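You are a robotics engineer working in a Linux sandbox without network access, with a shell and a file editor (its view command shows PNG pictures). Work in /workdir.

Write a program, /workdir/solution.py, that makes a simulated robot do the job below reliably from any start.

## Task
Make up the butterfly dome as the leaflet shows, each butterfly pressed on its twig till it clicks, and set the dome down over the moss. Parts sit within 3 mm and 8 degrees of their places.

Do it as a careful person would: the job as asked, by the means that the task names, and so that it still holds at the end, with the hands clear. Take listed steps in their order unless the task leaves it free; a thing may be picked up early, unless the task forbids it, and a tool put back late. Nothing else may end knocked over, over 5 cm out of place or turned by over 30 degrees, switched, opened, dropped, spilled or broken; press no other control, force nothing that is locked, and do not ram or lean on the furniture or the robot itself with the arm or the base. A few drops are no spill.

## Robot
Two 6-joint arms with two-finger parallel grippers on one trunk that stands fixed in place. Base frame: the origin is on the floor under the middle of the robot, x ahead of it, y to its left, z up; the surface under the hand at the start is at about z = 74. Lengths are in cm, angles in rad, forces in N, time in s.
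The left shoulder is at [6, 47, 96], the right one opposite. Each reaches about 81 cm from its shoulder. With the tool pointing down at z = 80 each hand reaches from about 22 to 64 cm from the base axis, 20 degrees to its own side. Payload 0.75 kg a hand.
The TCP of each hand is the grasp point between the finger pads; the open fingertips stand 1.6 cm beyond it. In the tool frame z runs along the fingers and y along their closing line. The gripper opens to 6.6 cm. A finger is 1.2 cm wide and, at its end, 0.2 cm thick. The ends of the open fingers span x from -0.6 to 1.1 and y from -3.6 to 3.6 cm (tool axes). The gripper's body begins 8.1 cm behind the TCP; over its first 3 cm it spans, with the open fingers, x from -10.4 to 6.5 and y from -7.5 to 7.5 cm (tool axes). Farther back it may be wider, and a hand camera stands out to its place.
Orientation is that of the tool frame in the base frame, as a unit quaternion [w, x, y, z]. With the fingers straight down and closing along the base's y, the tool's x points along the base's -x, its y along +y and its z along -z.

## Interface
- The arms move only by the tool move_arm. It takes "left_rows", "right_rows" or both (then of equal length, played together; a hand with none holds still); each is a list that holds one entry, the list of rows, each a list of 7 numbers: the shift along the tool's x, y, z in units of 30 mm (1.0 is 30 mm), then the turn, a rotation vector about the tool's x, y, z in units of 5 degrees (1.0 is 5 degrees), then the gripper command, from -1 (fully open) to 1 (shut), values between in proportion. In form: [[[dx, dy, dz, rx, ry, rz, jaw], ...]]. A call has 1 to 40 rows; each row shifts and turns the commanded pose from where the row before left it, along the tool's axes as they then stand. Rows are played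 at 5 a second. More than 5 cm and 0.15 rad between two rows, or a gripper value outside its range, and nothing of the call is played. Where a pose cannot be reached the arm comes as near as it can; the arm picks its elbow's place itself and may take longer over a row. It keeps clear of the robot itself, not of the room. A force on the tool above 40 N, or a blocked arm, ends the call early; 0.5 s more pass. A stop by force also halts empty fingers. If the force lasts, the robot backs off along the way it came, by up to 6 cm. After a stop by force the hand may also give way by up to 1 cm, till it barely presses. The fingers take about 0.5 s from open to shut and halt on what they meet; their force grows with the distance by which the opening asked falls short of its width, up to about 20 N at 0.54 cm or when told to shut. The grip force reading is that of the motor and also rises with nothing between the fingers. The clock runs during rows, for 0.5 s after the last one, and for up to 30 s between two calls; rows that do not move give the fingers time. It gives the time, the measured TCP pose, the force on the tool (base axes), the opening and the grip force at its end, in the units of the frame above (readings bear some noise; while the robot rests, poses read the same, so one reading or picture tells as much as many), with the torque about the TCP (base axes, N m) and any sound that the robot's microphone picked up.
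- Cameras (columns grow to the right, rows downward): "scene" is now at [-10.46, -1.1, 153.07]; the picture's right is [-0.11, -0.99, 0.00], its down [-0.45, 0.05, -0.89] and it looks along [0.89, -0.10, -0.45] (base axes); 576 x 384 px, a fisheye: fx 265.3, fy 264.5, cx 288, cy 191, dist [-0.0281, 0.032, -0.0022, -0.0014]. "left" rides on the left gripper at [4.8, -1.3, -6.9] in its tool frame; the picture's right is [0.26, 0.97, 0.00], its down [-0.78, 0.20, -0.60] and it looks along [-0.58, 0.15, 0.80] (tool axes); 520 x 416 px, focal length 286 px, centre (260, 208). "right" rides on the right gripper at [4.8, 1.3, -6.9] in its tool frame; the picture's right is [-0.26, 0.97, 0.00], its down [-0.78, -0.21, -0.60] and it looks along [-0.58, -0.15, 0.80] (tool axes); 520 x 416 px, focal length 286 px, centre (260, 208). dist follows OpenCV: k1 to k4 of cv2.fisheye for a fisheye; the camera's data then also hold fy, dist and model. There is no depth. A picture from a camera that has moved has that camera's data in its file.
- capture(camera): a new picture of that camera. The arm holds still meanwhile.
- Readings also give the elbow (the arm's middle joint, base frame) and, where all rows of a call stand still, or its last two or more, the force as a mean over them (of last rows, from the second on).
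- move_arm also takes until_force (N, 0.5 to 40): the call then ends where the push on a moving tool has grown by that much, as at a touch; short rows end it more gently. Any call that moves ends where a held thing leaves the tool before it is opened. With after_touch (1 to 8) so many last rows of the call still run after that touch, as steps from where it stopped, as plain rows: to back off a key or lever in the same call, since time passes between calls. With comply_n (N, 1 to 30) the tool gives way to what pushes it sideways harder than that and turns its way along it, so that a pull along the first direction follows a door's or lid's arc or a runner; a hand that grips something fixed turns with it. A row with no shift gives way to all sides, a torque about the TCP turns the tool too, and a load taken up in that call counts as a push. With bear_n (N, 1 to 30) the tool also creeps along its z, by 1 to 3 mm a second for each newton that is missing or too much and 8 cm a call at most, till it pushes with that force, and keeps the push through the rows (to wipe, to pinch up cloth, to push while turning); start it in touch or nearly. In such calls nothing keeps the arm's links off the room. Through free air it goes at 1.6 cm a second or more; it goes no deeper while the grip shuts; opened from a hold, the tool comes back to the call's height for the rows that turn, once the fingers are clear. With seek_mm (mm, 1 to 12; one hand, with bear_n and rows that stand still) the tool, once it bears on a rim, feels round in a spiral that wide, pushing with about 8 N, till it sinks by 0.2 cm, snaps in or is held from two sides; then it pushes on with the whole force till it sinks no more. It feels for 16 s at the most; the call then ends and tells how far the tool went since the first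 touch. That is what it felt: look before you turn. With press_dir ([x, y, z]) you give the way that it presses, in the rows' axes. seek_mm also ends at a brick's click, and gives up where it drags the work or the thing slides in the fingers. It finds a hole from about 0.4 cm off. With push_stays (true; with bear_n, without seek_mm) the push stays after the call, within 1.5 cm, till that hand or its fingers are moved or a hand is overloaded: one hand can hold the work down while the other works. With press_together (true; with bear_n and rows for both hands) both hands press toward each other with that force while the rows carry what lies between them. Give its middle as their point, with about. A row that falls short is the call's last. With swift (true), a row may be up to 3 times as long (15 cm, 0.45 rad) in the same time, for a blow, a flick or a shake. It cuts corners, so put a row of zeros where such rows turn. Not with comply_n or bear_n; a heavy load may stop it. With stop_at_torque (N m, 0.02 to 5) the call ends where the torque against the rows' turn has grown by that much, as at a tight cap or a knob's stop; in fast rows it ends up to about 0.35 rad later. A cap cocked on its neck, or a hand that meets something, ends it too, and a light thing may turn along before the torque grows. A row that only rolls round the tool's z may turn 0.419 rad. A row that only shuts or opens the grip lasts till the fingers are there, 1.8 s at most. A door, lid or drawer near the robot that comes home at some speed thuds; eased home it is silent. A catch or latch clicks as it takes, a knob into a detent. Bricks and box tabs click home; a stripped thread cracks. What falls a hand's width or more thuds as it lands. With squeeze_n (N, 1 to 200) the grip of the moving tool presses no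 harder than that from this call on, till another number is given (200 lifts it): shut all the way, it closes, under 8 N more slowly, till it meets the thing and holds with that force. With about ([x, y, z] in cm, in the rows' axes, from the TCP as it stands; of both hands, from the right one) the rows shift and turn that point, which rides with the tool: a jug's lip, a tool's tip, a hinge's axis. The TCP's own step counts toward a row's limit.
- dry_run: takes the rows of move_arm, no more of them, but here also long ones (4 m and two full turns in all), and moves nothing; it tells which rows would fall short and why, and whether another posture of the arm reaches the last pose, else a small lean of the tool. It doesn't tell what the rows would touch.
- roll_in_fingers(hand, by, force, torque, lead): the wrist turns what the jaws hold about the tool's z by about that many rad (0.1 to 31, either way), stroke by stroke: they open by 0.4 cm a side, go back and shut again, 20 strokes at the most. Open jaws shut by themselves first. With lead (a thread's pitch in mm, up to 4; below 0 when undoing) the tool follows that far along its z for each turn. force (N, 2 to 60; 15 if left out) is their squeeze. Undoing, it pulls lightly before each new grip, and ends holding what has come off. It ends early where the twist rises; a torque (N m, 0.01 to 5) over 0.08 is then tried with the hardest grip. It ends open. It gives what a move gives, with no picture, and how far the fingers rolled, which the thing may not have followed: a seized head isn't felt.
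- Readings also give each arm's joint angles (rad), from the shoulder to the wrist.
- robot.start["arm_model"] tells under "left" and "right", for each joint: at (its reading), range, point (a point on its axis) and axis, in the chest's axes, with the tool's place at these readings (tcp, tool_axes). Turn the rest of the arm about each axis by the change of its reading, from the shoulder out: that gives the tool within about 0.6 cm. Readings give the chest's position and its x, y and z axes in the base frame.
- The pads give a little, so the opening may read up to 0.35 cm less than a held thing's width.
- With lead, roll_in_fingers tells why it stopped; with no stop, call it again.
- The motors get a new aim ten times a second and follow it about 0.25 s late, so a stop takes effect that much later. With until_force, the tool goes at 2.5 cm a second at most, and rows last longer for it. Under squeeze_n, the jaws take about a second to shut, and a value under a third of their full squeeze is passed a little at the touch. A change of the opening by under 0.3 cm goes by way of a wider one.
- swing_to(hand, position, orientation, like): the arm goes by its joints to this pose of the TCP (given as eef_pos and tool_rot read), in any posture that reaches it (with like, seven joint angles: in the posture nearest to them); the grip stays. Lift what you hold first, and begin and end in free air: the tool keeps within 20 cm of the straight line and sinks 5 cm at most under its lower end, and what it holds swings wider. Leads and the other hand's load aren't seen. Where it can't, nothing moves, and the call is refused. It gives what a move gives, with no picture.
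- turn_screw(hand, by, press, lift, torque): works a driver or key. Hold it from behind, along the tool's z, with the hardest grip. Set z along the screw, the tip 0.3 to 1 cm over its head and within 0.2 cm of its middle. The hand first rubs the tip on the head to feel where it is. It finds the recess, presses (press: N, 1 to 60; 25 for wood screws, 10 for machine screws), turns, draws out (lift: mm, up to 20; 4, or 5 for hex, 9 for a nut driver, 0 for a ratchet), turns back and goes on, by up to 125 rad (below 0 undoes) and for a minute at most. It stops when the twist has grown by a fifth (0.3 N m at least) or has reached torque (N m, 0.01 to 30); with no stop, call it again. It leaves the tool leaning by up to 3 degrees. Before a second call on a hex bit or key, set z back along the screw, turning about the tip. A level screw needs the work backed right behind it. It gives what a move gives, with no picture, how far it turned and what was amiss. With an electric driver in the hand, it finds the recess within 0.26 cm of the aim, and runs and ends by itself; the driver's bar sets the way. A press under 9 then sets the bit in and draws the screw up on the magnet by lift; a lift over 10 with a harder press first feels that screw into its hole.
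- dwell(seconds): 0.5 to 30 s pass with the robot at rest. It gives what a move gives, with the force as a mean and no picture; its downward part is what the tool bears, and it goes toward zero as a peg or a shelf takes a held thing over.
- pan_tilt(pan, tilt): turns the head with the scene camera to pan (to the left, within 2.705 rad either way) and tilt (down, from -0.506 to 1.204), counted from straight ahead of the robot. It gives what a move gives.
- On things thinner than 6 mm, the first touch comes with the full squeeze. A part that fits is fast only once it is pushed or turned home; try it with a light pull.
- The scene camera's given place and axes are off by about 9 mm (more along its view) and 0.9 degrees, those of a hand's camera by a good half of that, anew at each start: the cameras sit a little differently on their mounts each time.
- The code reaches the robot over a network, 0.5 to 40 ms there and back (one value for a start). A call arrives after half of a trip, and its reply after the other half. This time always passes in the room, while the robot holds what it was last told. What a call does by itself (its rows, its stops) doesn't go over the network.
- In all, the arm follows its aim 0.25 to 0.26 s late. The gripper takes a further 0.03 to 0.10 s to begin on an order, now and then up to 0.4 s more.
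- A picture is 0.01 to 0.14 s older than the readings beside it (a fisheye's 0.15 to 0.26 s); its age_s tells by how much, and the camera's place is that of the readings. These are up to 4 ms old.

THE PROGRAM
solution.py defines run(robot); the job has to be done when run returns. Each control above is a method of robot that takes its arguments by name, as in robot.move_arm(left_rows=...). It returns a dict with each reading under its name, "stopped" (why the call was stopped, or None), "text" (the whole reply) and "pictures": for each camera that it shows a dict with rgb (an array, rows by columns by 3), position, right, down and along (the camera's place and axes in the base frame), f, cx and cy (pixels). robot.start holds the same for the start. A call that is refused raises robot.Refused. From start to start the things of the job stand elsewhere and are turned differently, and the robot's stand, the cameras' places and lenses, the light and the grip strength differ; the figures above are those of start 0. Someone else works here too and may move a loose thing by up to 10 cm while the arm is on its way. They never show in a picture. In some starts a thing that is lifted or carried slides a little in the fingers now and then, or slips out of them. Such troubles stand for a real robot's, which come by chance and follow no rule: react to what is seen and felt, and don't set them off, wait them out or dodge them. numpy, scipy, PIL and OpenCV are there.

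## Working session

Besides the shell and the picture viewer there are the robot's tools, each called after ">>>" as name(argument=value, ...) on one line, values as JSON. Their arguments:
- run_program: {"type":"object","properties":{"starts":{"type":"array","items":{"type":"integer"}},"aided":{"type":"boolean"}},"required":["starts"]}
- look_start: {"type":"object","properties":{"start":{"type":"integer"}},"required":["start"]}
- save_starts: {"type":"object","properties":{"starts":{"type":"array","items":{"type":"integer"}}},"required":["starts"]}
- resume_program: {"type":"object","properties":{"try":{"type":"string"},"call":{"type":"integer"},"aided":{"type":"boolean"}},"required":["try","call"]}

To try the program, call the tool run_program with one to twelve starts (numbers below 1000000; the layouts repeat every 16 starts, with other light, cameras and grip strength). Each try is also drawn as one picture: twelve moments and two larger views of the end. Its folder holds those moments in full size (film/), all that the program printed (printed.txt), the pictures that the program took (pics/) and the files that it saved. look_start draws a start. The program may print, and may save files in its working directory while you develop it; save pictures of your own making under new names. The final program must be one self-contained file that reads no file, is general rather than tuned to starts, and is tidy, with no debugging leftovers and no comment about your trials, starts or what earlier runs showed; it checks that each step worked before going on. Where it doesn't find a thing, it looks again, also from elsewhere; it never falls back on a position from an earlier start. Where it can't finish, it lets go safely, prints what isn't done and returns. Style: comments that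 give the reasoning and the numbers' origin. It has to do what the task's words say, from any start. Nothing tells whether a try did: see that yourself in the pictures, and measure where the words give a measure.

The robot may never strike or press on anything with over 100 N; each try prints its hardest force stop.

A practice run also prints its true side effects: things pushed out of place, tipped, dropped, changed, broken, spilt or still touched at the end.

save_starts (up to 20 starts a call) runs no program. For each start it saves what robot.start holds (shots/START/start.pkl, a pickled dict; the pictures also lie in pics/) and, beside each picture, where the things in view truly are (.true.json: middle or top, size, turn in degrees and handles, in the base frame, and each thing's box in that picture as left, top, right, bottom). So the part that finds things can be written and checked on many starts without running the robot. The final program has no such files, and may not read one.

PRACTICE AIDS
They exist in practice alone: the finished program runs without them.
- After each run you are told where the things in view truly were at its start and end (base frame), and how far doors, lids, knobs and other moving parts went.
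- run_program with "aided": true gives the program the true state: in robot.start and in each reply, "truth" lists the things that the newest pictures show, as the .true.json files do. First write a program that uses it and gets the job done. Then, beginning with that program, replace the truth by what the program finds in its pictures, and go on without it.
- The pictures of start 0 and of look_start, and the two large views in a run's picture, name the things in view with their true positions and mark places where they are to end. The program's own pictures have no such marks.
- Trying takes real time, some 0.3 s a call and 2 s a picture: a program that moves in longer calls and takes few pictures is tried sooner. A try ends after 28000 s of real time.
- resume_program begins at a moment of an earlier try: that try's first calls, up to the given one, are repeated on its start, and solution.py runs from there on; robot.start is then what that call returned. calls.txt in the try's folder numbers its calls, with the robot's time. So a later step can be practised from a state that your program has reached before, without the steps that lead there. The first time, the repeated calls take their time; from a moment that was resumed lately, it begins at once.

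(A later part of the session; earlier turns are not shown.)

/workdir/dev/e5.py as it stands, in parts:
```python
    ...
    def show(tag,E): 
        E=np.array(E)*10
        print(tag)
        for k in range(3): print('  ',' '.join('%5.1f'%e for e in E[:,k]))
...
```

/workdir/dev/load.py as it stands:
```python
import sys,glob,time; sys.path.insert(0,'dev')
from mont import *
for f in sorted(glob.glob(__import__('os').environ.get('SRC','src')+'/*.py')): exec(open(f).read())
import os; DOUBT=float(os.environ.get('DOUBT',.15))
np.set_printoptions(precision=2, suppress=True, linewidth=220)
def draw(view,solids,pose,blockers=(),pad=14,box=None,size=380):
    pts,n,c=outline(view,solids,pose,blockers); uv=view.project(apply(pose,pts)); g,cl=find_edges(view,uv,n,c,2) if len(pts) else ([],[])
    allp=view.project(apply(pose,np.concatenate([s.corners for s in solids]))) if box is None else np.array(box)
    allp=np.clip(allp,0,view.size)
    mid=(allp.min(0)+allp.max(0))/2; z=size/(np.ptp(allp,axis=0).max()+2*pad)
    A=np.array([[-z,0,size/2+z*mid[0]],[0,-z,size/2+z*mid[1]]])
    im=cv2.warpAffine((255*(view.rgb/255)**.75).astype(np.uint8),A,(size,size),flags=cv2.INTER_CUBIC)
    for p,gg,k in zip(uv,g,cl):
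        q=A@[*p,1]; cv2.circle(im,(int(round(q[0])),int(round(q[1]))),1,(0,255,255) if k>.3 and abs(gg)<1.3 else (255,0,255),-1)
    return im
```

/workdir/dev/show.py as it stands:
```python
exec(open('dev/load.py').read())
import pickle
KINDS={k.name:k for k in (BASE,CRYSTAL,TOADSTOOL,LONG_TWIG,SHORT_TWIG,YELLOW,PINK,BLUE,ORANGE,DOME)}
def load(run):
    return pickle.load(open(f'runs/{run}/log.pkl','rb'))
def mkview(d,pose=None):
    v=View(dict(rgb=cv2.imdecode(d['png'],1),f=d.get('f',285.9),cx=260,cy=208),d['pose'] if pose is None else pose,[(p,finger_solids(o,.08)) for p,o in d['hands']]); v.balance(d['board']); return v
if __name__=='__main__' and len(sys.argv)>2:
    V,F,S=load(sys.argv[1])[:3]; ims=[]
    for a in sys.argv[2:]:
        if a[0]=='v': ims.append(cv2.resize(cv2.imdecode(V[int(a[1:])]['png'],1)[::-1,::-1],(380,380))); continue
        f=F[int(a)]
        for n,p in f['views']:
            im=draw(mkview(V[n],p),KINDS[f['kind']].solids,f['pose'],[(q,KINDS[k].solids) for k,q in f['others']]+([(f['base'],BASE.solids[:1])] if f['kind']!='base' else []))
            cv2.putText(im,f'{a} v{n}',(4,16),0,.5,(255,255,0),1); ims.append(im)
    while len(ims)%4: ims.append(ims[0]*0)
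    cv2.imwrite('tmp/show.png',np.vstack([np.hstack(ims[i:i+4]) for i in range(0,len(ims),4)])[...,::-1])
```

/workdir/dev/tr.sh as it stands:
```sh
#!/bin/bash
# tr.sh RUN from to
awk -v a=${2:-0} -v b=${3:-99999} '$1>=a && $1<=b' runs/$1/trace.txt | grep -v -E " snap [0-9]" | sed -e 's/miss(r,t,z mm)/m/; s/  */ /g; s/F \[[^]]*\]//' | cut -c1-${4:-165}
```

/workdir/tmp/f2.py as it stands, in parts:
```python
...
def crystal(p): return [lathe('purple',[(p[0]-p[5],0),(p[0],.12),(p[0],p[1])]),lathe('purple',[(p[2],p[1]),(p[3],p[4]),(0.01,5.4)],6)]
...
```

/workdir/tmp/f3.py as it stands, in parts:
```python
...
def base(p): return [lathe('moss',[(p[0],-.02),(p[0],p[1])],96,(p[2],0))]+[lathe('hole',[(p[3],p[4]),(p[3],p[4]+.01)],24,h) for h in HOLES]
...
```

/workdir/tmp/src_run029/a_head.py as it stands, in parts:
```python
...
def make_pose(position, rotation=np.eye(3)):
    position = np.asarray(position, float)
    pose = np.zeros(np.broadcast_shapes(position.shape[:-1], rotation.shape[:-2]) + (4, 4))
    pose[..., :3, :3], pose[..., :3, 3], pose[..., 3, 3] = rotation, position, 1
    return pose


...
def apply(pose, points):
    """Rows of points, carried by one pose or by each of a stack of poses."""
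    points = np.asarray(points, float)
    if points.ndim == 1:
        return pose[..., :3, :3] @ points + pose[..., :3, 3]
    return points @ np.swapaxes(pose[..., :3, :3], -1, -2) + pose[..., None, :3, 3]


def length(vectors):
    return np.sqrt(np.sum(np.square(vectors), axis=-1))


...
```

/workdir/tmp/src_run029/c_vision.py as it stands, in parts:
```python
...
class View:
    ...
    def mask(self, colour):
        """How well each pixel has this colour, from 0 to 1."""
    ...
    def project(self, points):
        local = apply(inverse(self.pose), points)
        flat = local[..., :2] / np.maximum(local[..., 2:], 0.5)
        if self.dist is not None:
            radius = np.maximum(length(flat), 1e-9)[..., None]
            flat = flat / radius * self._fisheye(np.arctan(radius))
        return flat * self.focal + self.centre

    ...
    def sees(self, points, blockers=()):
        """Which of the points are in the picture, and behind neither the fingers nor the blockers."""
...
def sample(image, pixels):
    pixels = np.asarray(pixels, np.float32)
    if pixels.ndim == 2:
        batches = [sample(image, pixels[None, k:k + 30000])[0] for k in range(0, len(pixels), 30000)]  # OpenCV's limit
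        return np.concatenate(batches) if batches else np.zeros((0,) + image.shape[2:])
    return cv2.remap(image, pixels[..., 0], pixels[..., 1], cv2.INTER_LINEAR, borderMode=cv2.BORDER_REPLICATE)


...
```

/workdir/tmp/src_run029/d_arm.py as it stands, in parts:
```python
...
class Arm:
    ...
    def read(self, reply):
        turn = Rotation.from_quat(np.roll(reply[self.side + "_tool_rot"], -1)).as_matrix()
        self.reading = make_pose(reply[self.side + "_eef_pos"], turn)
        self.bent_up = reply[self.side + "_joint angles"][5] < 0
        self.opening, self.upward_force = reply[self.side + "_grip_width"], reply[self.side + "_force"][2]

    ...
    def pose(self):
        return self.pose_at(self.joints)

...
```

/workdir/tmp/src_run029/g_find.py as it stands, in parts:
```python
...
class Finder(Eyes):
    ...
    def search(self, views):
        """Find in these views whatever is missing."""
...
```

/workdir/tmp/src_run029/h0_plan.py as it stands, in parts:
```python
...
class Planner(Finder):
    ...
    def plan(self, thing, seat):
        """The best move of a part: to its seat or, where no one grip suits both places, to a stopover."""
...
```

```bash
cd /workdir; grep -E "PLAN|FAILED|CHECK|found crystal|jaw 0" runs/029_start271/trace.txt | cut -c1-170 | head -50; dev/tr.sh 029_start271 180 260 | head -50
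```

```text
110    found crystal [61.8  19.58 75.22] lean 0.2 yaw 30
178 PLAN crystal in the rear hole from [61.91 19.59 77.91] 0.08 left [61.87 19.61 79.2 ] tilt 30 head -30 stopover 3.7s
202     jaw 0 -> 1.53 6.4 call 58
204     jaw 0 -> 1.45 21.8 call 59
234 CHECK stopover True [-0.02  0.17  0.15] lean 0.9 yaw 61
238 PLAN crystal in the rear hole from [46.49  5.95 77.94] 0.28 right [46.19  5.77 79.14] tilt 53 head 30 crystal  0.2s
270     jaw 0 -> 1.68 6.0 call 91
271     jaw 0 -> 1.66 22.1 call 92
342 CHECK crystal in the rear hole True [-0.03  0.11  0.05] lean 1.3 yaw 83
352 PLAN crystal in the rear hole from [64.53 -1.14 79.04] 0.03 right [64.19 -1.31 80.22] tilt 56 head 23 stopover 1.5s
352 PLAN toadstool in the middle hole from [44.64 -3.47 78.4 ] 0.73 right [44.47 -3.4  78.74] tilt 40 head -22 toadstoo 0.5s
352 PLAN toadstool in the middle hole from [44.64 17.45 78.4 ] 0.67 left [44.41 17.65 78.69] tilt 50 head -40 toadstoo 0.4s
380     jaw 0 -> 2.4 5.1 call 161
382     jaw 0 -> 2.34 24.1 call 162
434 CHECK toadstool in the middle hole True [ 0.03  0.   -0.03] lean 0.3 yaw 54
440 PLAN crystal in the rear hole from [64.52 -1.19 79.04] 0.00 right [64.31 -1.39 80.26] tilt 48 head 38 stopover 1.1s
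440 PLAN toadstool in the front hole from [44.64 17.45 78.4 ] 0.72 left [44.61 17.55 78.75] tilt 35 head -70 toadstoo 0.5s
460     jaw 0 -> 2.39 5.4 call 212
462     jaw 0 -> 2.32 24.2 call 213
514 CHECK toadstool in the front hole True [ 0.   -0.01 -0.02] lean 0.4 yaw 20
521 PLAN crystal in the rear hole from [64.61 -1.2  79.04] 0.00 right [64.4  -1.4  80.26] tilt 48 head 38 stopover 1.0s
542     jaw 0 -> 1.65 6.4 call 259
543     jaw 0 -> 1.62 24.0 call 260
578 CHECK stopover True [0.07 0.04 0.19] lean 0.3 yaw -70
589 PLAN crystal in the rear hole from [46.68 -8.22 77.98] 0.01 right [46.41 -8.29 79.21] tilt 48 head 16 crystal  0.2s
610     jaw 0 -> 1.68 3.9 call 291
612     jaw 0 -> 1.49 21.0 call 292
617 FAILED the crystal can't be put there as it is held
622 FAILED the crystal can't be put there as it is held
681    found crystal [46.72 -8.1  74.74] lean 0.1 yaw 34
681 PLAN crystal in the rear hole from [46.72 -8.1  77.44] 0.01 right [46.67 -8.39 78.67] tilt 48 head 79 crystal  0.2s
704     jaw 0 -> 1.52 5.6 call 335
705     jaw 0 -> 1.45 23.1 call 336
710 FAILED the crystal can't be put there as it is held
715 FAILED the crystal can't be put there as it is held
784    found crystal [46.54 -8.1  74.79] lean 0.1 yaw 48
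784 PLAN crystal in the rear hole from [46.54 -8.1  77.49] 0.01 right [46.28 -7.98 78.72] tilt 48 head -27 crystal  0.2s
800     jaw 0 -> 1.57 5.7 call 379
801     jaw 0 -> 1.44 25.0 call 380
806 FAILED the crystal can't be put there as it is held
811 FAILED the crystal can't be put there as it is held
873    found crystal [46.77  5.84 74.86] lean 0.1 yaw 27
873 PLAN crystal in the rear hole from [46.76  5.85 77.56] 0.01 right [46.67  5.58 78.79] tilt 48 head 72 crystal  0.2s
901     jaw 0 -> 1.54 6.1 call 425
902     jaw 0 -> 1.49 25.3 call 426
920 FAILED the right arm doesn't reach that far
926 FAILED the crystal can't be put there as it is held
1002    found crystal [46.47  5.67 74.85] lean 0.1 yaw 27
1002 PLAN crystal in the rear hole from [46.47  5.67 77.55] 0.01 right [46.19  5.61 78.78] tilt 48 head 12 crystal  0.2s
1030     jaw 0 -> 1.55 6.5 call 477
186 travel right [ 33.57 -35.4 111.99] tilt -3 head 23 miss [-0.11 0.01 -0.11] q [ 0.4 -0.15 1.55 0. 1.8 0. ] call 51
194 travel left [59.47 20.97 83.96] tilt 30 head -30 miss [-0.09 0.12 0.02] q [-0.44 0.67 1.41 -0.08 0.54 0.14] call 52
194 fit 1 crystal [0.94] [118] [61.88 19.57 75.14] lean 0.6 yaw 28 moved [-0.04 -0.02 -0.07] 
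196 glide l to [60.33 20.49 81.36] m [-1.4 -0.9 -0.1]  w 2.6 call 54
197 glide l to [60.98 20.09 80.07] m [ 0.1 0.2 -0.8]  w 2.6 call 55
198 glide l to [61.5 19.77 79.03] m [-0.4 -0.1 -1.2]  w 2.6 call 56
200 glide l to [61.84 19.56 78.34] m [ 0. 0.1 -0.5]  w 2.6 call 57
202 jaw 0 -> 1.53 6.4 call 58
204 jaw 0 -> 1.45 21.8 call 59
204 LIFT call 59
205 glide l to [61.88 19.57 75.74] m [-1.8 1.2 -5.1]  w 1.45 call 60
206 glide l to [61.88 19.57 76.64] m [-0.9 -0.9 -2.7]  w 1.45 call 61
208 glide l to [61.88 19.57 78.14] m [-0.9 1.4 -2.7]  w 1.45 call 62
208 fit 2 crystal [0.89] [134] [62.03 19.71 77.94] lean 1.0 yaw 29 moved [0.15 0.01 0.05] 
208 BRING call 63
218 travel left [46.51 5.75 82.24] tilt 29 head -0 miss [ 0.05 -0.04 -0.05] q [-0.93 0.77 1.28 0.56 0.87 -1.25] call 65
218 SET_DOWN call 65
219 glide l to [46.55 5.8 77.29] m [-0.3 -0.8 -0.3]  w 1.45 call 66
221 glide l to [46.55 5.8 76.49] m [ 0.7 0. -0.2]  w 1.45 call 67
222 glide l to [46.55 5.8 75.89] m [1.2 0.8 1.6]  w 1.45 call 68
223 glide l to [46.55 5.8 75.59] m [-0.3 0.7 -0.3]  w 1.45 call 69
223 PRESS call 69
224 nudge [-0.01 -0.02 -0.25] foot [46.53 5.96 75.31]  w 1.45 call 70
225 nudge [ 0.01 -0.06 -0.25] foot [46.53 5.98 75.25]  w 1.45 call 71
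226 nudge [ 0.01 -0.06 -0.25] foot [46.57 5.94 75.24]  w 1.45 call 72
226 RELEASE call 72
229 jaw 2.6 -> 2.55 0.2 call 74
230 glide l to [46.17 5.86 79.22] m [-1.6 -0.2 -4.2]  w 2.55 call 75
232 glide l to [45.47 5.83 80.65] m [-1.7 -0. -3.2]  w 2.55 call 76
234 glide l to [43.83 5.75 84.01] m [-0. -0.2 -1.3]  w 2.55 call 77
234 fit 3 crystal [0.98 0. ] [112 0] [46.53 5.97 75.24] lean 0.9 yaw 60 moved [-0.08 0.04 0. ] 
234 CHECK stopover True [-0.02 0.17 0.15] lean 0.9 yaw 61
238 travel right [ 52.91 -27.42 109.98] tilt 19 head 33 miss [-0.01 -0.07 0.09] q [ 0.37 0.31 1.06 0.07 1.44 -0.2 ] call 80
238 fit 4 dome [0.95] [55] [ 66.99 -21.1 74.94] lean 0.3 yaw -1 moved [ 0.02 0.01 -0. ] 
238 PLAN crystal in the rear hole from [46.49 5.95 77.94] 0.28 right [46.19 5.77 79.14] tilt 53 head 30 crystal 0.2s
238 GRASP call 81
248 travel left [ 33.41 35.4 111.85] tilt -3 head -23 miss [-0.03 -0.13 -0.06] q [-0.4 -0.15 1.55 0. 1.8 0. ] call 83
```

```bash
cd /workdir && dev/tr.sh 029_start271 260 345 | grep -v -E "glide|nudge"; echo; grep -E "crystal" runs/029_start129/trace.txt | cut -c1-150; grep -E "jaw 0" runs/029_start129/trace.txt | head -2
```

```text
262 travel right [42.4 3.54 82.46] tilt 53 head 30 miss [-0.21 0.01 -0.21] q [ 1.08 0.77 1.5 -1.51 0.43 1.86] call 85
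262 fit 5 crystal [0.89] [136] [46.62 5.97 75.22] lean 0.8 yaw 59 moved [ 0.08 0. -0.02] 
270 jaw 0 -> 1.68 6.0 call 91
271 jaw 0 -> 1.66 22.1 call 92
271 LIFT call 92
276 fit 6 crystal [0.77] [149] [46.73 6.01 78.02] lean 0.9 yaw 59 moved [ 0.11 0.07 -0.03] 
276 BRING call 96
284 travel right [64.2 -1.43 83.67] tilt 52 head 30 miss [0.19 0. 0.32] q [ 0.7 1.1 0.76 -0.35 0.4 0.45] call 97
284 INSERT call 97
284 POST_WATCHER call 97
293 travel left [58.83 10.59 89.57] tilt 33 head -69 miss [-0.16 0.14 -0.02] q [-0.49 0.83 0.93 -0.45 0.98 0.9 ] call 98
293 fit 7 base [0.94 0.9 ] [ 71 395] [59.53 -1.22 77.49] lean 0.0 yaw -0 moved [-0.01 0. 0. ] 
293 fit 8 crystal [0.73 0.96] [153 45] [64.57 -1.31 79.88] lean 0.5 yaw 60 moved [-0.13 -0.07 0. ] 
293 WATCH offset [ 0.04 -0.08 3.59] lean 0.5
297 fit 9 base [0.89 0.88] [186 384] [59.52 -1.23 77.49] lean 0.0 yaw 0 moved [-0.01 -0.01 -0. ] 
297 fit 10 crystal [0.72 0.88] [149 42] [64.3 -1.23 78.13] lean 1.0 yaw 60 moved [-0.04 0.03 0.08] 
297 WATCH offset [-0.22 -0.02 1.84] lean 1.0
302 PRESS call 110
312 fit 11 base [0.96 0.88] [113 397] [59.54 -1.22 77.49] lean 0.0 yaw 0 moved [ 0.02 0. -0. ] 
312 fit 12 crystal [0.72 0.89] [155 46] [64.56 -1.09 79.35] lean 0.3 yaw 60 moved [-0.04 -0. -0.03] 
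312 WATCH offset [0.02 0.11 3.06] lean 0.3
315 fit 13 base [0.95 0.89] [166 393] [59.52 -1.23 77.49] lean 0.0 yaw 0 moved [-0.02 -0. -0. ] 
315 fit 14 crystal [0.74 0.88] [152 43] [64.63 -1.12 78.7 ] lean 0.2 yaw 60 moved [-0.02 -0.02 -0.04] 
315 WATCH offset [0.11 0.08 2.41] lean 0.2
321 PRESS call 129
334 fit 15 base [0.82 0.93] [300 311] [59.54 -1.22 77.49] lean 0.0 yaw 0 moved [ 0.02 0. -0. ] 
334 fit 16 crystal [0.66 0.97] [122 30] [64.51 -1.05 76.35] lean 1.5 yaw 83 moved [-0.11 0.09 0.07] 
334 WATCH offset [-0.03 0.15 0.07] lean 1.5
334 RELEASE call 142
336 jaw 2.8 -> 2.85 0.0 call 144
342 fit 17 base [0.91 0.93] [368 170] [59.53 -1.23 77.49] lean 0.0 yaw 0 moved [-0. -0.01 -0. ] 
342 fit 18 crystal [0.98 0.67] [47 97] [64.5 -1.08 76.34] lean 1.3 yaw 83 moved [-0.04 0.11 0.05] 
342 CHECK crystal in the rear hole True [-0.03 0.11 0.05] lean 1.3 yaw 83

112    found crystal [56.64 28.92 74.96] lean 0.2 yaw 11
181 PLAN crystal in the rear hole from [56.81 28.92 77.66] 0.62 left [56.56 28.87 78.9 ] tilt 46 head 11 crystal  0.2s
198   fit 1 crystal [0.86] [125] [57.05 29.06 74.98] lean 1.0 yaw 13 moved [0.23 0.13 0.03] 
213   fit 2 crystal [0.65] [147] [56.87 29.05 78.  ] lean 4.1 yaw 13 moved [-0.05 -0.12  0.19] 
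213   fit 3 crystal [0.78] [130] [56.81 29.03 78.05] lean 1.8 yaw -3 moved [ 0.43 -0.01  0.82] 
213   fit 4 crystal [0.73] [123] [56.89 29.06 77.97] lean 4.5 yaw -3 moved [-0.59 -0.24  0.72] 
213   fit 5 crystal [0.71] [130] [56.85 29.06 77.99] lean 4.9 yaw 8 moved [0.71 0.06 0.04] 
213   fit 6 crystal [0.72] [125] [56.89 29.06 77.98] lean 3.5 yaw -2 moved [-0.56 -0.25 -0.41] 
213   fit 7 crystal [0.73] [132] [56.8  29.03 78.06] lean 1.9 yaw 8 moved [ 0.45 -0.02 -0.29] 
213   fit 8 crystal [0.75] [130] [56.89 29.06 77.99] lean 3.5 yaw 8 moved [-0.82 -0.3   0.13] 
213   fit 9 crystal [0.73] [133] [56.86 29.05 78.  ] lean 4.3 yaw 9 moved [-0.06 -0.13  0.2 ] 
236   fit 11 crystal [0.84 0.95] [134  44] [58.82 -1.38 79.9 ] lean 0.6 yaw -63 moved [-0.08  0.08  0.01] 
240   fit 13 crystal [0.75 0.93] [134  40] [58.82 -1.3  78.25] lean 0.4 yaw -62 moved [0.01 0.01 0.04] 
256   fit 15 crystal [0.77 0.75] [86 20] [59.15 -1.5  76.35] lean 3.2 yaw -57 moved [ 0.23 -0.08  0.04] 
264   fit 17 crystal [0.94 0.98] [90 45] [59.04 -1.36 76.32] lean 1.5 yaw -59 moved [0.16 0.03 0.03] 
264 CHECK crystal in the rear hole True [0.16 0.03 0.03] lean 1.5 yaw -59
1070   fit 133 crystal [0.83 0.68] [24 22] [59.34 -1.32 76.3 ] lean 1.0 yaw -39 moved [ 0.15  0.1  -0.01] 
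206     jaw 0 -> 1.52 6.1 call 60
208     jaw 0 -> 1.47 26.8 call 61
```

```bash
cd /workdir && cat > dev/crys.py <<'EOF'
# per crystal grasp: planned heading against the crystal, openings, the final yaw error
import sys,re,glob
for r in sys.argv[1:]:
    L=open(r+'/trace.txt').read().split('\n'); on=False; out=[]
    for l in L:
        m=re.search(r'(found|fit \d+) crystal.* yaw (-?\d+)',l)
        if m:
            yaw=int(m[2])
            if on: out.append('y%d'%((yaw-head+30)%60-30))
        m=re.search(r'travel (\w+) .*tilt (-?\d+) head (-?\d+)',l)
        if m and on and m[1]==side: head=int(m[3]); out.append('T%s'%m[2])
        m=re.search(r'PLAN crystal.*\] ([\d.]+) (\w+) .* tilt (-?\d+) head (-?\d+) (\w+)',l)
        if m and not on: plan=m
        if ' PLAN ' in l and not m: pass
        if ' GRASP ' in l and 'plan' in dir() and plan: on=True; side=plan[2]; head=int(plan[4]); out=[plan[1],plan[5][:4],'rel%d'%((yaw-head+30)%60-30)]; plan=None
        m=re.search(r'jaw 0 -> ([\d.]+)',l)
        if m and on: out.append('w'+m[1])
        m=re.search(r'nudge.* w ([\d.]+)',l)
        if m: w=m[1]
        m=re.search(r'CHECK.* yaw (-?\d+)',l)
        if on and (m or 'FAILED' in l): on=False; print(r[5:],' '.join(out),'w'+w if m else '', 'ERR %d'%((int(m[1])+30)%60-30) if m else 'failed')
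EOF
python dev/crys.py runs/024_* runs/025_* runs/029_* | grep -v failed | cut -c1-140
```

```text
024_start65 0.65 crys rel0 T52 y4 w1.55 w1.5 y5 T54 y-1 y0 y3 y7 y7 y8 y7 y7 y5 y7 y2 w1.5 ERR 1
024_start66 0.89 crys rel1 T30 y1 w1.58 w1.49 y3 T31 y1 y0 y1 y0 w1.48 ERR 0
024_start67 0.90 crys rel0 T30 y0 w1.54 w1.46 y1 T30 y0 y1 y0 y0 w1.45 ERR -1
024_start68 0.87 crys rel0 T30 y-4 w1.53 w1.4 y-5 T31 y-1 y0 y-1 y-1 y-1 y1 y0 y-1 y1 y1 y1 y2 y-2 y2 y1 y2 y2 y-1 w1.4 ERR -2
024_start70 0.87 crys rel0 T25 y-1 w1.51 w1.45 y-2 T25 y1 y-1 y-1 y-1 y1 y-2 y-2 y-1 y-1 y-2 y1 w1.42 ERR 0
024_start71 0.00 stop rel24 T-3 w2.4 w2.34 T33 w2.34 ERR 9
024_start71 0.00 stop rel24 T-3 w2.37 w2.33 T33 w2.33 ERR -25
024_start71 0.02 stop rel24 T-13 y23 w1.77 w1.68 y26 T-14 y-28 w1.68 ERR -1
024_start71 0.38 crys rel29 T-42 y28 w1.81 w1.72 y29 T45 y29 y11 y11 y11 y11 y11 y11 y11 y-30 y12 y12 y12 y12 y11 y12 y11 y29 y20 y22 y12 y2
024_start72 0.88 crys rel0 T30 y5 w1.54 w1.44 y4 T31 y0 y0 y0 y1 w1.43 ERR 0
024_start75 0.88 crys rel0 T30 y1 w1.55 w1.45 y-1 T30 y-1 y-1 y0 y2 w1.44 ERR 2
024_start76 0.73 crys rel0 T40 y2 w1.5 w1.46 y3 T40 y-1 y-1 y-1 y-1 w1.45 ERR -1
024_start77 0.81 crys rel0 T25 y-3 w1.44 w1.39 y-3 T24 y-1 y-2 y-1 y-1 y-2 y-2 y-1 y-1 y-1 y-2 y1 w1.36 ERR 1
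024_start78 0.81 crys rel0 T35 y-3 w1.55 w1.43 y-2 T35 y1 y1 y2 y1 w1.43 ERR 0
024_start79 0.08 stop rel0 T30 y0 w1.52 w1.47 y0 T28 y1 w1.47 ERR 1
024_start79 0.28 crys rel-30 T53 y29 w1.72 w1.65 y29 T53 y-30 y-30 y-30 y-30 y-29 y-30 y-29 y29 y-29 y-30 y-30 w1.64 ERR 0
025_start10410 0.23 crys rel15 T48 y14 w1.61 w1.54 y12 T47 y5 y15 y14 y12 w1.42 ERR -1
025_start1603 0.89 crys rel0 T30 y1 w1.5 w1.43 y4 T30 y2 y2 y-1 y1 y2 y2 w1.39 ERR 1
025_start2407 0.00 stop rel-27 T30 w2.39 w2.34 T29 w2.39 ERR -20
025_start2407 0.02 stop rel-28 T30 w2.41 w2.38 T30 w2.38 ERR 0
025_start2407 0.41 crys rel29 T-42 y29 w1.79 w1.75 y-28 T45 y-30 y-29 y29 y-30 w1.75 ERR 0
025_start3211 0.88 crys rel0 T30 y4 w1.5 w1.45 y5 T29 y0 y0 y0 y0 w1.44 ERR 0
025_start4013 0.81 crys rel0 T30 y-13 w1.49 w1.42 y-14 T30 y-1 y-2 y-1 y-2 w1.41 ERR -1
025_start4815 0.09 stop rel0 T30 y0 w1.52 w1.44 y-1 T30 y2 w1.44 ERR 2
025_start4815 0.32 crys rel-30 T53 y29 w1.75 w1.68 y29 T54 y-30 y-30 y-29 y-13 y-13 y-12 y-13 y-13 y-13 y-13 y-10 w1.71 ERR 19
025_start4815 0.03 stop rel0 T40 w2.39 w2.33 T40 w2.32 ERR -4
025_start4815 0.00 crys rel-29 T-3 w2.35 w2.27 T33 w2.27 ERR 20
025_start4815 0.00 crys rel-29 T49 y24 w1.69 w1.63 y25 y25 y22 y23 y22 y23 y25 y24 y11 y10 w1.62 ERR -2
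025_start5608 0.87 crys rel0 T30 y-3 w1.46 w1.4 y-4 T30 y0 y1 y0 y1 y0 y0 y0 y2 y1 y0 y2 w1.4 ERR 2
025_start6412 0.73 crys rel0 T40 y2 w1.52 w1.47 y4 T41 y1 y1 y1 y0 w1.47 ERR 1
025_start7206 0.88 crys rel0 T25 y-2 w1.52 w1.43 y-2 T24 y1 y0 y0 y0 w1.43 ERR -1
025_start8009 0.88 crys rel0 T30 y1 w1.52 w1.45 y2 T30 y-1 y1 y0 y-1 y-1 y0 y-1 y2 y-2 y-1 y1 w1.44 ERR 0
025_start8800 0.77 crys rel0 T25 y-1 w1.53 w1.46 y0 T24 y-1 y-1 y1 y1 y-2 y-2 y-2 y2 y1 y-2 y0 w1.46 ERR 0
025_start9605 0.47 crys rel0 T-20 y-3 w1.51 w1.49 y-3 T-26 y-2 y-2 y-2 y-2 y-2 y-2 y-2 y-2 y-2 y-1 y-1 y-1 y-1 y-1 y-1 w1.49 ERR 0
029_start112 0.86 crys rel0 T30 y-3 w1.52 w1.43 y-4 T30 y-1 y0 y0 y-12 y-1 y-1 y-1 y-1 y-14 y-1 y2 w1.42 ERR 1
029_start129 0.62 crys rel0 T46 y2 w1.52 w1.47 y2 y-14 y-14 y-3 y-13 y-3 y-3 y-2 T46 y-3 y-2 y3 y1 w1.43 ERR 1
029_start146 0.89 crys rel0 T30 y1 w1.53 w1.48 y1 T30 y0 y0 y0 y1 y1 y0 w1.48 ERR 0
029_start163 0.90 crys rel0 T30 y3 w1.5 w1.43 y5 T29 y1 y2 y0 y1 y1 y-1 w1.43 ERR 0
029_start180 0.88 crys rel1 T30 y-4 w1.47 w1.43 y-4 T30 y-2 y-2 y0 y-1 y-1 y-1 y-1 y1 y2 y-1 y1 w1.43 ERR 2
029_start197 0.42 crys rel0 T-20 y-1 w1.51 w1.44 y0 T-24 y-1 y-1 y0 y0 w1.43 ERR 0
029_start215 0.00 stop rel-27 T-3 w2.42 w2.33 T33 w2.33 ERR 10
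029_start215 0.00 stop rel-27 T-3 w2.39 w2.33 T40 w2.33 ERR -19
029_start215 0.02 stop rel-28 T2 y-29 w1.82 w1.75 y-27 y-26 y-25 y-25 y-25 y-27 y-28 y-26 T1 y-30 w1.75 ERR 0
029_start215 0.40 crys rel-30 T-43 y-30 w1.8 w1.73 y-29 T44 y-30 y-29 y-28 y-29 w1.7 ERR 0
029_start235 0.88 crys rel0 T30 y-2 w1.49 w1.45 y-3 T31 y-1 y0 y20 y-1 w1.45 ERR -1
029_start253 0.80 crys rel0 T25 y-3 w1.45 w1.38 y-3 y-4 y-1 y-5 y-5 y-4 y-2 y-4 T24 y-1 y-1 y-1 y0 y0 y6 y18 y-1 y18 y7 y7 y-3 y-1 w1.37 ERR
029_start271 0.08 stop rel0 T30 y-2 w1.53 w1.45 y-1 T29 y0 w1.45 ERR 1
029_start271 0.28 crys rel-30 T53 y29 w1.68 w1.66 y29 T52 y-30 y-30 y-30 y-30 y-7 y-7 w1.66 ERR 23
029_start271 0.03 stop rel0 T40 w2.4 w2.34 T41 w2.34 ERR -6
029_start271 0.00 stop rel-15 T-3 w2.39 w2.32 T33 w2.32 ERR 20
029_start271 0.00 stop rel-15 T48 y-9 w1.65 w1.62 y-30 T45 y15 w1.54 ERR -10
029_start286 0.81 crys rel0 T35 y-7 w1.52 w1.46 y-7 T32 y-1 y-1 y1 y-1 w1.46 ERR -1
029_start300 0.74 crys rel0 T40 y1 w1.49 w1.41 y1 T41 y-2 y-2 y-1 y-1 w1.41 ERR -1
```

```bash
cd /workdir && grep -E "pink|FAILED|SEARCH" runs/029_start300/trace.txt | cut -c1-150 | sed 's/SEARCH \[\([0-9]*\),.*, \([0-9]*\)\]/SEARCH \1-\2/' | awk '!(/SEARCH/ && /missing ..pink/ && (++n%5))' | head -50; grep -E -B12 "FAILED" runs/029_start163/trace.txt | grep -v -E "snap|glide" | cut -c1-170
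```

```text
112 SEARCH 0-15 missing ['yellow butterfly', 'pink butterfly'] 38s
167 SEARCH 16-18 missing ['yellow butterfly', 'pink butterfly'] 10s
199 SEARCH 16-21 missing [] 11s
199    found pink butterfly [ 44.46 -23.8   76.57] lean 45.4 yaw 40
920 PLAN pink butterfly on the front right twig from [ 44.94 -24.63  77.5 ] 0.09 right [ 44.49 -24.32  79.04] tilt 5 head -53 stopover 2.3s
941   fit 115 pink butterfly [0.15] [175] [ 44.86 -23.42  76.56] lean 45.3 yaw 36 moved [ 0.4   0.38 -0.  ] 
941 FAILED the pink butterfly isn't where it was
947 FORGET pink butterfly
1113 SEARCH 127-141 missing ['pink butterfly'] 17s
1262 SEARCH 127-153 mi
1294 SEARCH [127, 128, 129, 130, 131, 132, 133, 134, 135, 136, 137, 138, 139, 140, 141, 142, 143, 144, 145, 146, 147, 148, 149, 150, 151, 152, 153, 15
1294 FAILED the pink butterfly can't be found
1367 SEARCH 158-163 missing ['pink butterfly'] 10s
1513 SEARCH 158-178 missing ['pink butterfly'] 9s
1541 FAILED the pink butterfly can't be found
1604 SEARCH 183-188 missing [] 4s
1604    found pink butterfly [ 44.62 -23.92  76.61] lean 0.1 yaw 4
1604 PLAN pink butterfly on the front right twig from [ 44.61 -23.92  77.96] 0.92 right [ 44.83 -24.06  78.69] tilt 20 head 37 pink but 0.2s
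1620   fit 119 pink butterfly [0.22] [194] [ 44.55 -23.3   76.64] lean 0.3 yaw 11 moved [-0.07  0.62  0.03] 
1620 FAILED the pink butterfly isn't where it was
1626 FORGET pink butterfly
1703 SEARCH 191-199 missing ['pink butterfly'] 17s
1889 SEARCH 191-214 missing ['pink bu
1918 SEARCH 191-217 mi
1946 SEARCH [191, 192, 193, 194, 195, 196, 197, 198, 199, 200, 201, 202, 203, 204, 205, 206, 207, 208, 209, 210, 211, 212, 213, 214, 215, 216, 217, 21
1946 FAILED the pink butterfly can't be found
2011 SEARCH 222-227 missing [] 5s
2011    found pink butterfly [ 44.57 -23.61  76.77] lean 0.1 yaw 4
2011 PLAN pink butterfly on the front right twig from [ 44.55 -23.61  78.11] 0.69 right [ 44.7  -23.41  78.85] tilt 25 head -29 pink but 0.3s
2031   fit 122 pink butterfly [0.77] [184] [ 44.75 -24.71  76.58] lean 2.2 yaw 1 moved [ 0.18 -1.1  -0.19] 
2046   fit 123 pink butterfly [0.79] [282] [ 45.02 -24.93  79.04] lean 1.0 yaw 4 moved [ 0.37 -0.22 -0.39] 
2063   fit 126 pink butterfly [0.79 0.9 ] [279  39] [47.12 -4.92 84.57] lean 1.0 yaw 1 moved [ 0.03 -0.07 -0.07] 
2068   fit 129 pink butterfly [0.78 0.89] [283  38] [47.37 -4.87 82.82] lean 0.9 yaw 0 moved [0.01 0.02 0.02] 
2087   fit 132 pink butterfly [0.91 0.85] [ 87 188] [47.47 -4.82 81.52] lean 0.6 yaw 1 moved [ 0.08 -0.07 -0.09] 
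2087 CHECK pink butterfly on the front right twig True [ 0.04 -0.03 -0.1 ] lean 0.1 yaw 1
2264   fit 166 pink butterfly [0.9  0.43] [ 97 119] [47.44 -4.9  81.46] lean 0.4 yaw 0 moved [ 0.04 -0.02 -0.06] 
701     jaw 0 -> 1.13 9.2 call 384
703     jaw 0 -> 1.11 26.1 call 385
703 LIFT call 385
708   fit 87 long twig [0.88] [225] [51.52  9.39 78.33] lean 3.7 yaw 10 moved [0.01 0.04 0.29] 
708 BRING call 389
708 FAILED the long twig can't be put there as it is held
708 LIFT call 389
712   fit 88 long twig [0.84] [226] [51.66  9.46 81.37] lean 3.6 yaw 11 moved [ 0.01  0.01 -0.  ] 
712 BRING call 393
712 FAILED the long twig can't be put there as it is held
712 LIFT call 393
717 BRING call 396
717 FAILED the long twig can't be put there as it is held
717 LIFT call 396
722 BRING call 399
722 FAILED the long twig can't be put there as it is held
```

```bash
cd /workdir && export OMP_NUM_THREADS=1 && grep -E " cal |found" runs/029_start300/trace.txt | sed 's/  */ /g' | cut -c1-190 | tail -26; python dev/show.py 029_start300 115 119 122 v11 v12 v13 v127 v128
```

```text
92 cal ['base', 'fingers'] [ 0.83 -0.09 0.17 -1.96 -1.48 1.6 0.45 -0.36 -0.08] [-0.6 0.2 1.4 -0.23 0.07 -0.06] [49.47 -1.49 77.5 ] lean 0.0 yaw 0 0.4s
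97 cal ['base', 'fingers'] [ 0.8 -0.17 0.22 -1.96 -1.38 1.52 0.55 -0.41 -0.1 ] [-0.63 0.21 1.39 -0.23 0.11 -0.08] [49.45 -1.55 77.5 ] lean 0.0 yaw 0 0.4s
102 cal ['fingers'] [ 0.8 -0.17 0.23 -1.97 -1.37 1.5 0.54 -0.42 -0.09] [-0.63 0.21 1.39 -0.23 0.11 -0.08] [49.45 -1.55 77.5 ] lean 0.0 yaw 0 0.3s
108 cal ['fingers'] [ 0.8 -0.17 0.23 -1.97 -1.37 1.49 0.54 -0.42 -0.08] [-0.63 0.21 1.4 -0.23 0.11 -0.08] [49.45 -1.55 77.5 ] lean 0.0 yaw 0 0.4s
112 cal ['base', 'fingers'] [ 0.8 -0.17 0.25 -1.96 -1.41 1.51 0.51 -0.43 -0.07] [-0.63 0.22 1.4 -0.23 0.11 -0.07] [49.44 -1.55 77.5 ] lean 0.0 yaw 0 0.5s
112 found dome [ 59.36 -26.3 74.88] lean 0.3 yaw 4
112 found crystal [45.86 8.98 75.04] lean 0.3 yaw 21
112 found toadstool [63.77 -0.31 75. ] lean 0.1 yaw 2
112 found toadstool [36.32 22.28 75.03] lean 0.0 yaw 1
112 found long twig [50.99 14.47 75.01] lean 0.4 yaw 8
112 found short twig [44.91 14.48 75.21] lean 0.2 yaw 5
112 found short twig [56.99 14.45 74.88] lean 0.2 yaw -0
112 found long twig [38.8 14.48 74.92] lean 0.5 yaw 1
112 found blue butterfly [ 45.01 -16.55 76.1 ] lean 0.2 yaw 0
112 found orange butterfly [ 37.54 -25.11 76.01] lean 0.0 yaw 0
199 found yellow butterfly [ 37.51 -16.31 76.3 ] lean 0.1 yaw -3
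199 found pink butterfly [ 44.46 -23.8 76.57] lean 45.4 yaw 40
222 cal ['base', 'fingers'] [ 0.86 -0.23 0.41 -2.01 -1.57 1.53 0.51 -0.4 -0.03] [-0.63 0.21 1.4 -0.23 0.08 -0.04] [49.43 -1.53 77.5 ] lean 0.0 yaw 0 0.5s
229 cal ['base', 'fingers'] [ 0.86 -0.17 0.41 -2. -1.6 1.54 0.54 -0.42 -0.04] [-0.64 0.21 1.4 -0.23 0.08 0.02] [49.43 -1.53 77.5 ] lean 0.0 yaw 0 0.5s
244 cal ['base', 'fingers'] [ 0.67 0.06 0.14 -1.91 0.57 1.57 0.03 -0.04 -0.09] [-0.22 -0.44 -0.41 0.22 -0.07 0.07] [49.48 -1.58 77.5 ] lean 0.0 yaw 0 0.7s
251 cal ['base', 'fingers'] [ 0.72 0.09 0.11 -1.93 0.62 1.62 0.07 -0.03 -0.09] [-0.22 -0.44 -0.42 0.23 -0.1 0.11] [49.49 -1.56 77.5 ] lean 0.0 yaw 0 0.5s
1294 FAILED the pink butterfly can't be found
1541 FAILED the pink butterfly can't be found
1604 found pink butterfly [ 44.62 -23.92 76.61] lean 0.1 yaw 4
1946 FAILED the pink butterfly can't be found
2011 found pink butterfly [ 44.57 -23.61 76.77] lean 0.1 yaw 4
```

View /workdir/tmp/show.png

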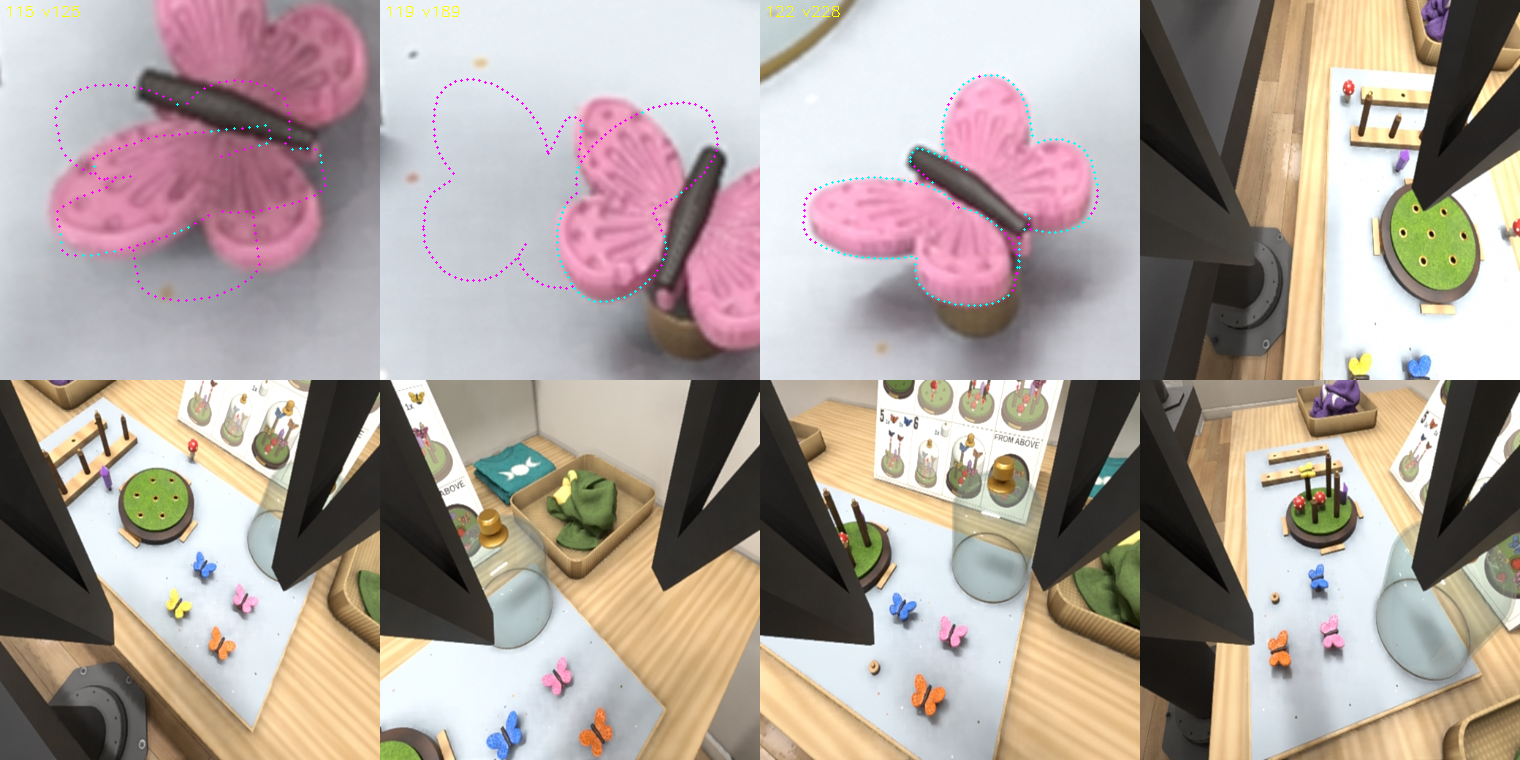

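```bash
cd /workdir && export OMP_NUM_THREADS=1 && cat > dev/hues.py <<'EOF'
# colour statistics of parts in the survey views, by the poses found later
import sys; RUNS=sys.argv[1:]; sys.argv=sys.argv[:1]
exec(open('dev/show.py').read())
AT={'yellow':(-11.9,-15),'orange':(-11.9,-23.5),'blue':(-4.4,-15),'pink':(-4.4,-23.5)}
for name in RUNS:
    V,F=load(name)[:2]; base=F[0]['base']; out=[]
    things=[(KINDS[c+' butterfly'],base@make_pose([*p,-1.4])) for c,p in AT.items()]+[(KINDS[n],p) for n,p in F[0]['others'] if n in('crystal',)]
    for k,P in things:
        rows=[]
        for i in range(16):
            v=mkview(V[i]); S=[s for s in k.solids if s.colour==k.colour][-4:]
            pts=apply(P,np.concatenate([s.middle+.45*(s.corners-s.middle) for s in S]))
            if not v.sees(pts).all() or length(v.pose[:3,3]-P[:3,3])>45: continue
            px=v.project(pts); hsv=sample(cv2.cvtColor(v.image,cv2.COLOR_RGB2HSV),px)
            rows.append([np.mean(sample(v.mask(k.colour),px)),*np.median(hsv,axis=0),*np.median(sample(v.rgb,px),axis=0),*V[i]['board']])
        if rows:
            r=min(rows,key=lambda r:r[0])
            if r[0]<.75: out.append('%s %.2f (mean %.2f) h%.0f s%.2f v%.2f rgb %d,%d,%d b %d,%d,%d'%(k.colour,r[0],np.mean(rows,axis=0)[0],*r[1:]))
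    print(name[4:],' | '.join(out))
EOF
python dev/hues.py $(cd runs; ls -d 024_* 025_* 029_*) | cut -c1-260
```

```text
start65 
start66 
start67 
start68 
start70 
start71 
start72 
start75 purple 0.73 (mean 0.84) h273 s0.40 v0.45 rgb 91,64,101 b 150,161,166
start76 
start77 
start78 
start79 yellow 0.74 (mean 0.94) h58 s0.61 v0.72 rgb 254,231,86 b 217,221,233
start10410 
start1603 purple 0.70 (mean 0.93) h250 s0.34 v0.31 rgb 48,42,62 b 136,143,149
start2407 
start3211 purple 0.27 (mean 0.55) h300 s0.27 v0.35 rgb 117,84,114 b 209,227,244
start4013 
start4815 
start5608 purple 0.68 (mean 0.78) h273 s0.34 v0.31 rgb 54,40,53 b 122,131,137
start6412 purple 0.63 (mean 0.84) h257 s0.28 v0.40 rgb 100,81,106 b 195,200,196
start7206 
start8009 
start8800 
start9605 
start112 
start129 
start146 
start163 
start180 
start197 
start215 
start235 purple 0.24 (mean 0.56) h327 s0.26 v0.33 rgb 80,55,66 b 147,157,164
start253 
start271 
start286 purple 0.61 (mean 0.80) h271 s0.30 v0.41 rgb 97,70,105 b 164,177,188
start300 yellow 0.06 (mean 0.20) h65 s0.52 v0.69 rgb 254,251,112 b 238,247,253 | orange 0.69 (mean 0.84) h29 s0.60 v0.66 rgb 254,164,90 b 238,247,253 | pink 0.02 (mean 0.45) h303 s0.24 v0.66 rgb 254,182,224 b 238,247,253 | purple 0.58 (mean 0.82) h253 s0.32 v0
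```

```bash
cd /workdir && export OMP_NUM_THREADS=1 && python - <<'EOF'
import pickle,glob,numpy as np,cv2
rows=[]
for r in sorted(glob.glob('runs/02[1-9]_*')):
    try: V=pickle.load(open(r+'/log.pkl','rb'))[0]
    except Exception: continue
    for s in('left','right'):
        b=np.median([v['board'] for v in V[:16] if v['side']==s],axis=0); rows.append((int(r.split('start')[1]),s[0],*b))
rows=sorted({r[:2]:r for r in rows}.values(),key=lambda r:r[3]); B=np.array([r[2:] for r in rows])
print(len(rows)); print(np.percentile(B[:,1],[0,2,10,25,50,75,90,98,100])); print('R/G',np.percentile(B[:,0]/B[:,1],[0,5,50,95,100]).round(2),'B/G',np.percentile(B[:,2]/B[:,1],[0,5,50,95,100]).round(2))
print([(r[0],r[1],*map(int,r[2:])) for r in rows[:5]+rows[-8:]])
V=pickle.load(open('runs/029_start300/log.pkl','rb'))[0]; im=cv2.imdecode(V[11]['png'],1)
print(np.bincount(im[...,2].ravel(),minlength=256)[225:])
EOF
```

```text
numpy/_core/fromnumeric.py:3860: RuntimeWarning: Mean of empty slice.
  return _methods._mean(a, axis=axis, dtype=dtype,
numpy/_core/_methods.py:144: RuntimeWarning: invalid value encountered in scalar divide
  ret = ret.dtype.type(ret / rcount)
Traceback (most recent call last):
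  File "<stdin>", line 7, in <module>
TypeError: Value after * must be an iterable, not numpy.float64
```

```bash
cd /workdir && export OMP_NUM_THREADS=1 && python - <<'EOF'
import pickle,glob,numpy as np,cv2
rows=[]
for r in sorted(glob.glob('runs/02[1-9]_*')):
    try: V=pickle.load(open(r+'/log.pkl','rb'))[0]
    except Exception: continue
    if len(V)<16: continue
    for s in('left','right'):
        b=np.median([v['board'] for v in V[:16] if v['side']==s],axis=0); rows.append((int(r.split('start')[1]),s[0],*b))
rows=sorted({r[:2]:r for r in rows}.values(),key=lambda r:r[3]); B=np.array([r[2:] for r in rows])
print(len(rows)); print(np.percentile(B[:,1],[0,2,10,25,50,75,90,98,100])); print('R/G',np.percentile(B[:,0]/B[:,1],[0,5,50,95,100]).round(2),'B/G',np.percentile(B[:,2]/B[:,1],[0,5,50,95,100]).round(2))
print([(r[0],r[1],*map(int,r[2:])) for r in rows[:5]+rows[-8:]])
V=pickle.load(open('runs/029_start300/log.pkl','rb'))[0]; im=cv2.imdecode(V[11]['png'],1)
print(np.bincount(im[...,2].ravel(),minlength=256)[225:])
EOF
```

```text
150
[136.01464844 141.94194824 152.98991699 165.20556641 180.84155273
 198.25817871 210.0265625  234.6917041  239.99536133]
R/G [0.86 0.9  0.95 0.99 1.01] B/G [0.95 0.99 1.04 1.09 1.13]
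[(1603, 'r', 127, 136, 142), (5608, 'r', 130, 139, 145), (163, 'r', 128, 141, 153), (129, 'r', 131, 141, 147), (58, 'r', 135, 142, 149), (12, 'r', 209, 217, 235), (39, 'l', 211, 223, 232), (1, 'l', 229, 229, 228), (14, 'l', 219, 230, 246), (3211, 'l', 214, 234, 249), (300, 'l', 218, 234, 244), (300, 'r', 228, 237, 243), (15, 'l', 237, 239, 241)]
[  113   120   113   100   107   112   131   124   118   146   136   165
   199   196   234   253   284   366   415   547   671   701   605   507
   462   452   470   625  1748  8995 28735]
```

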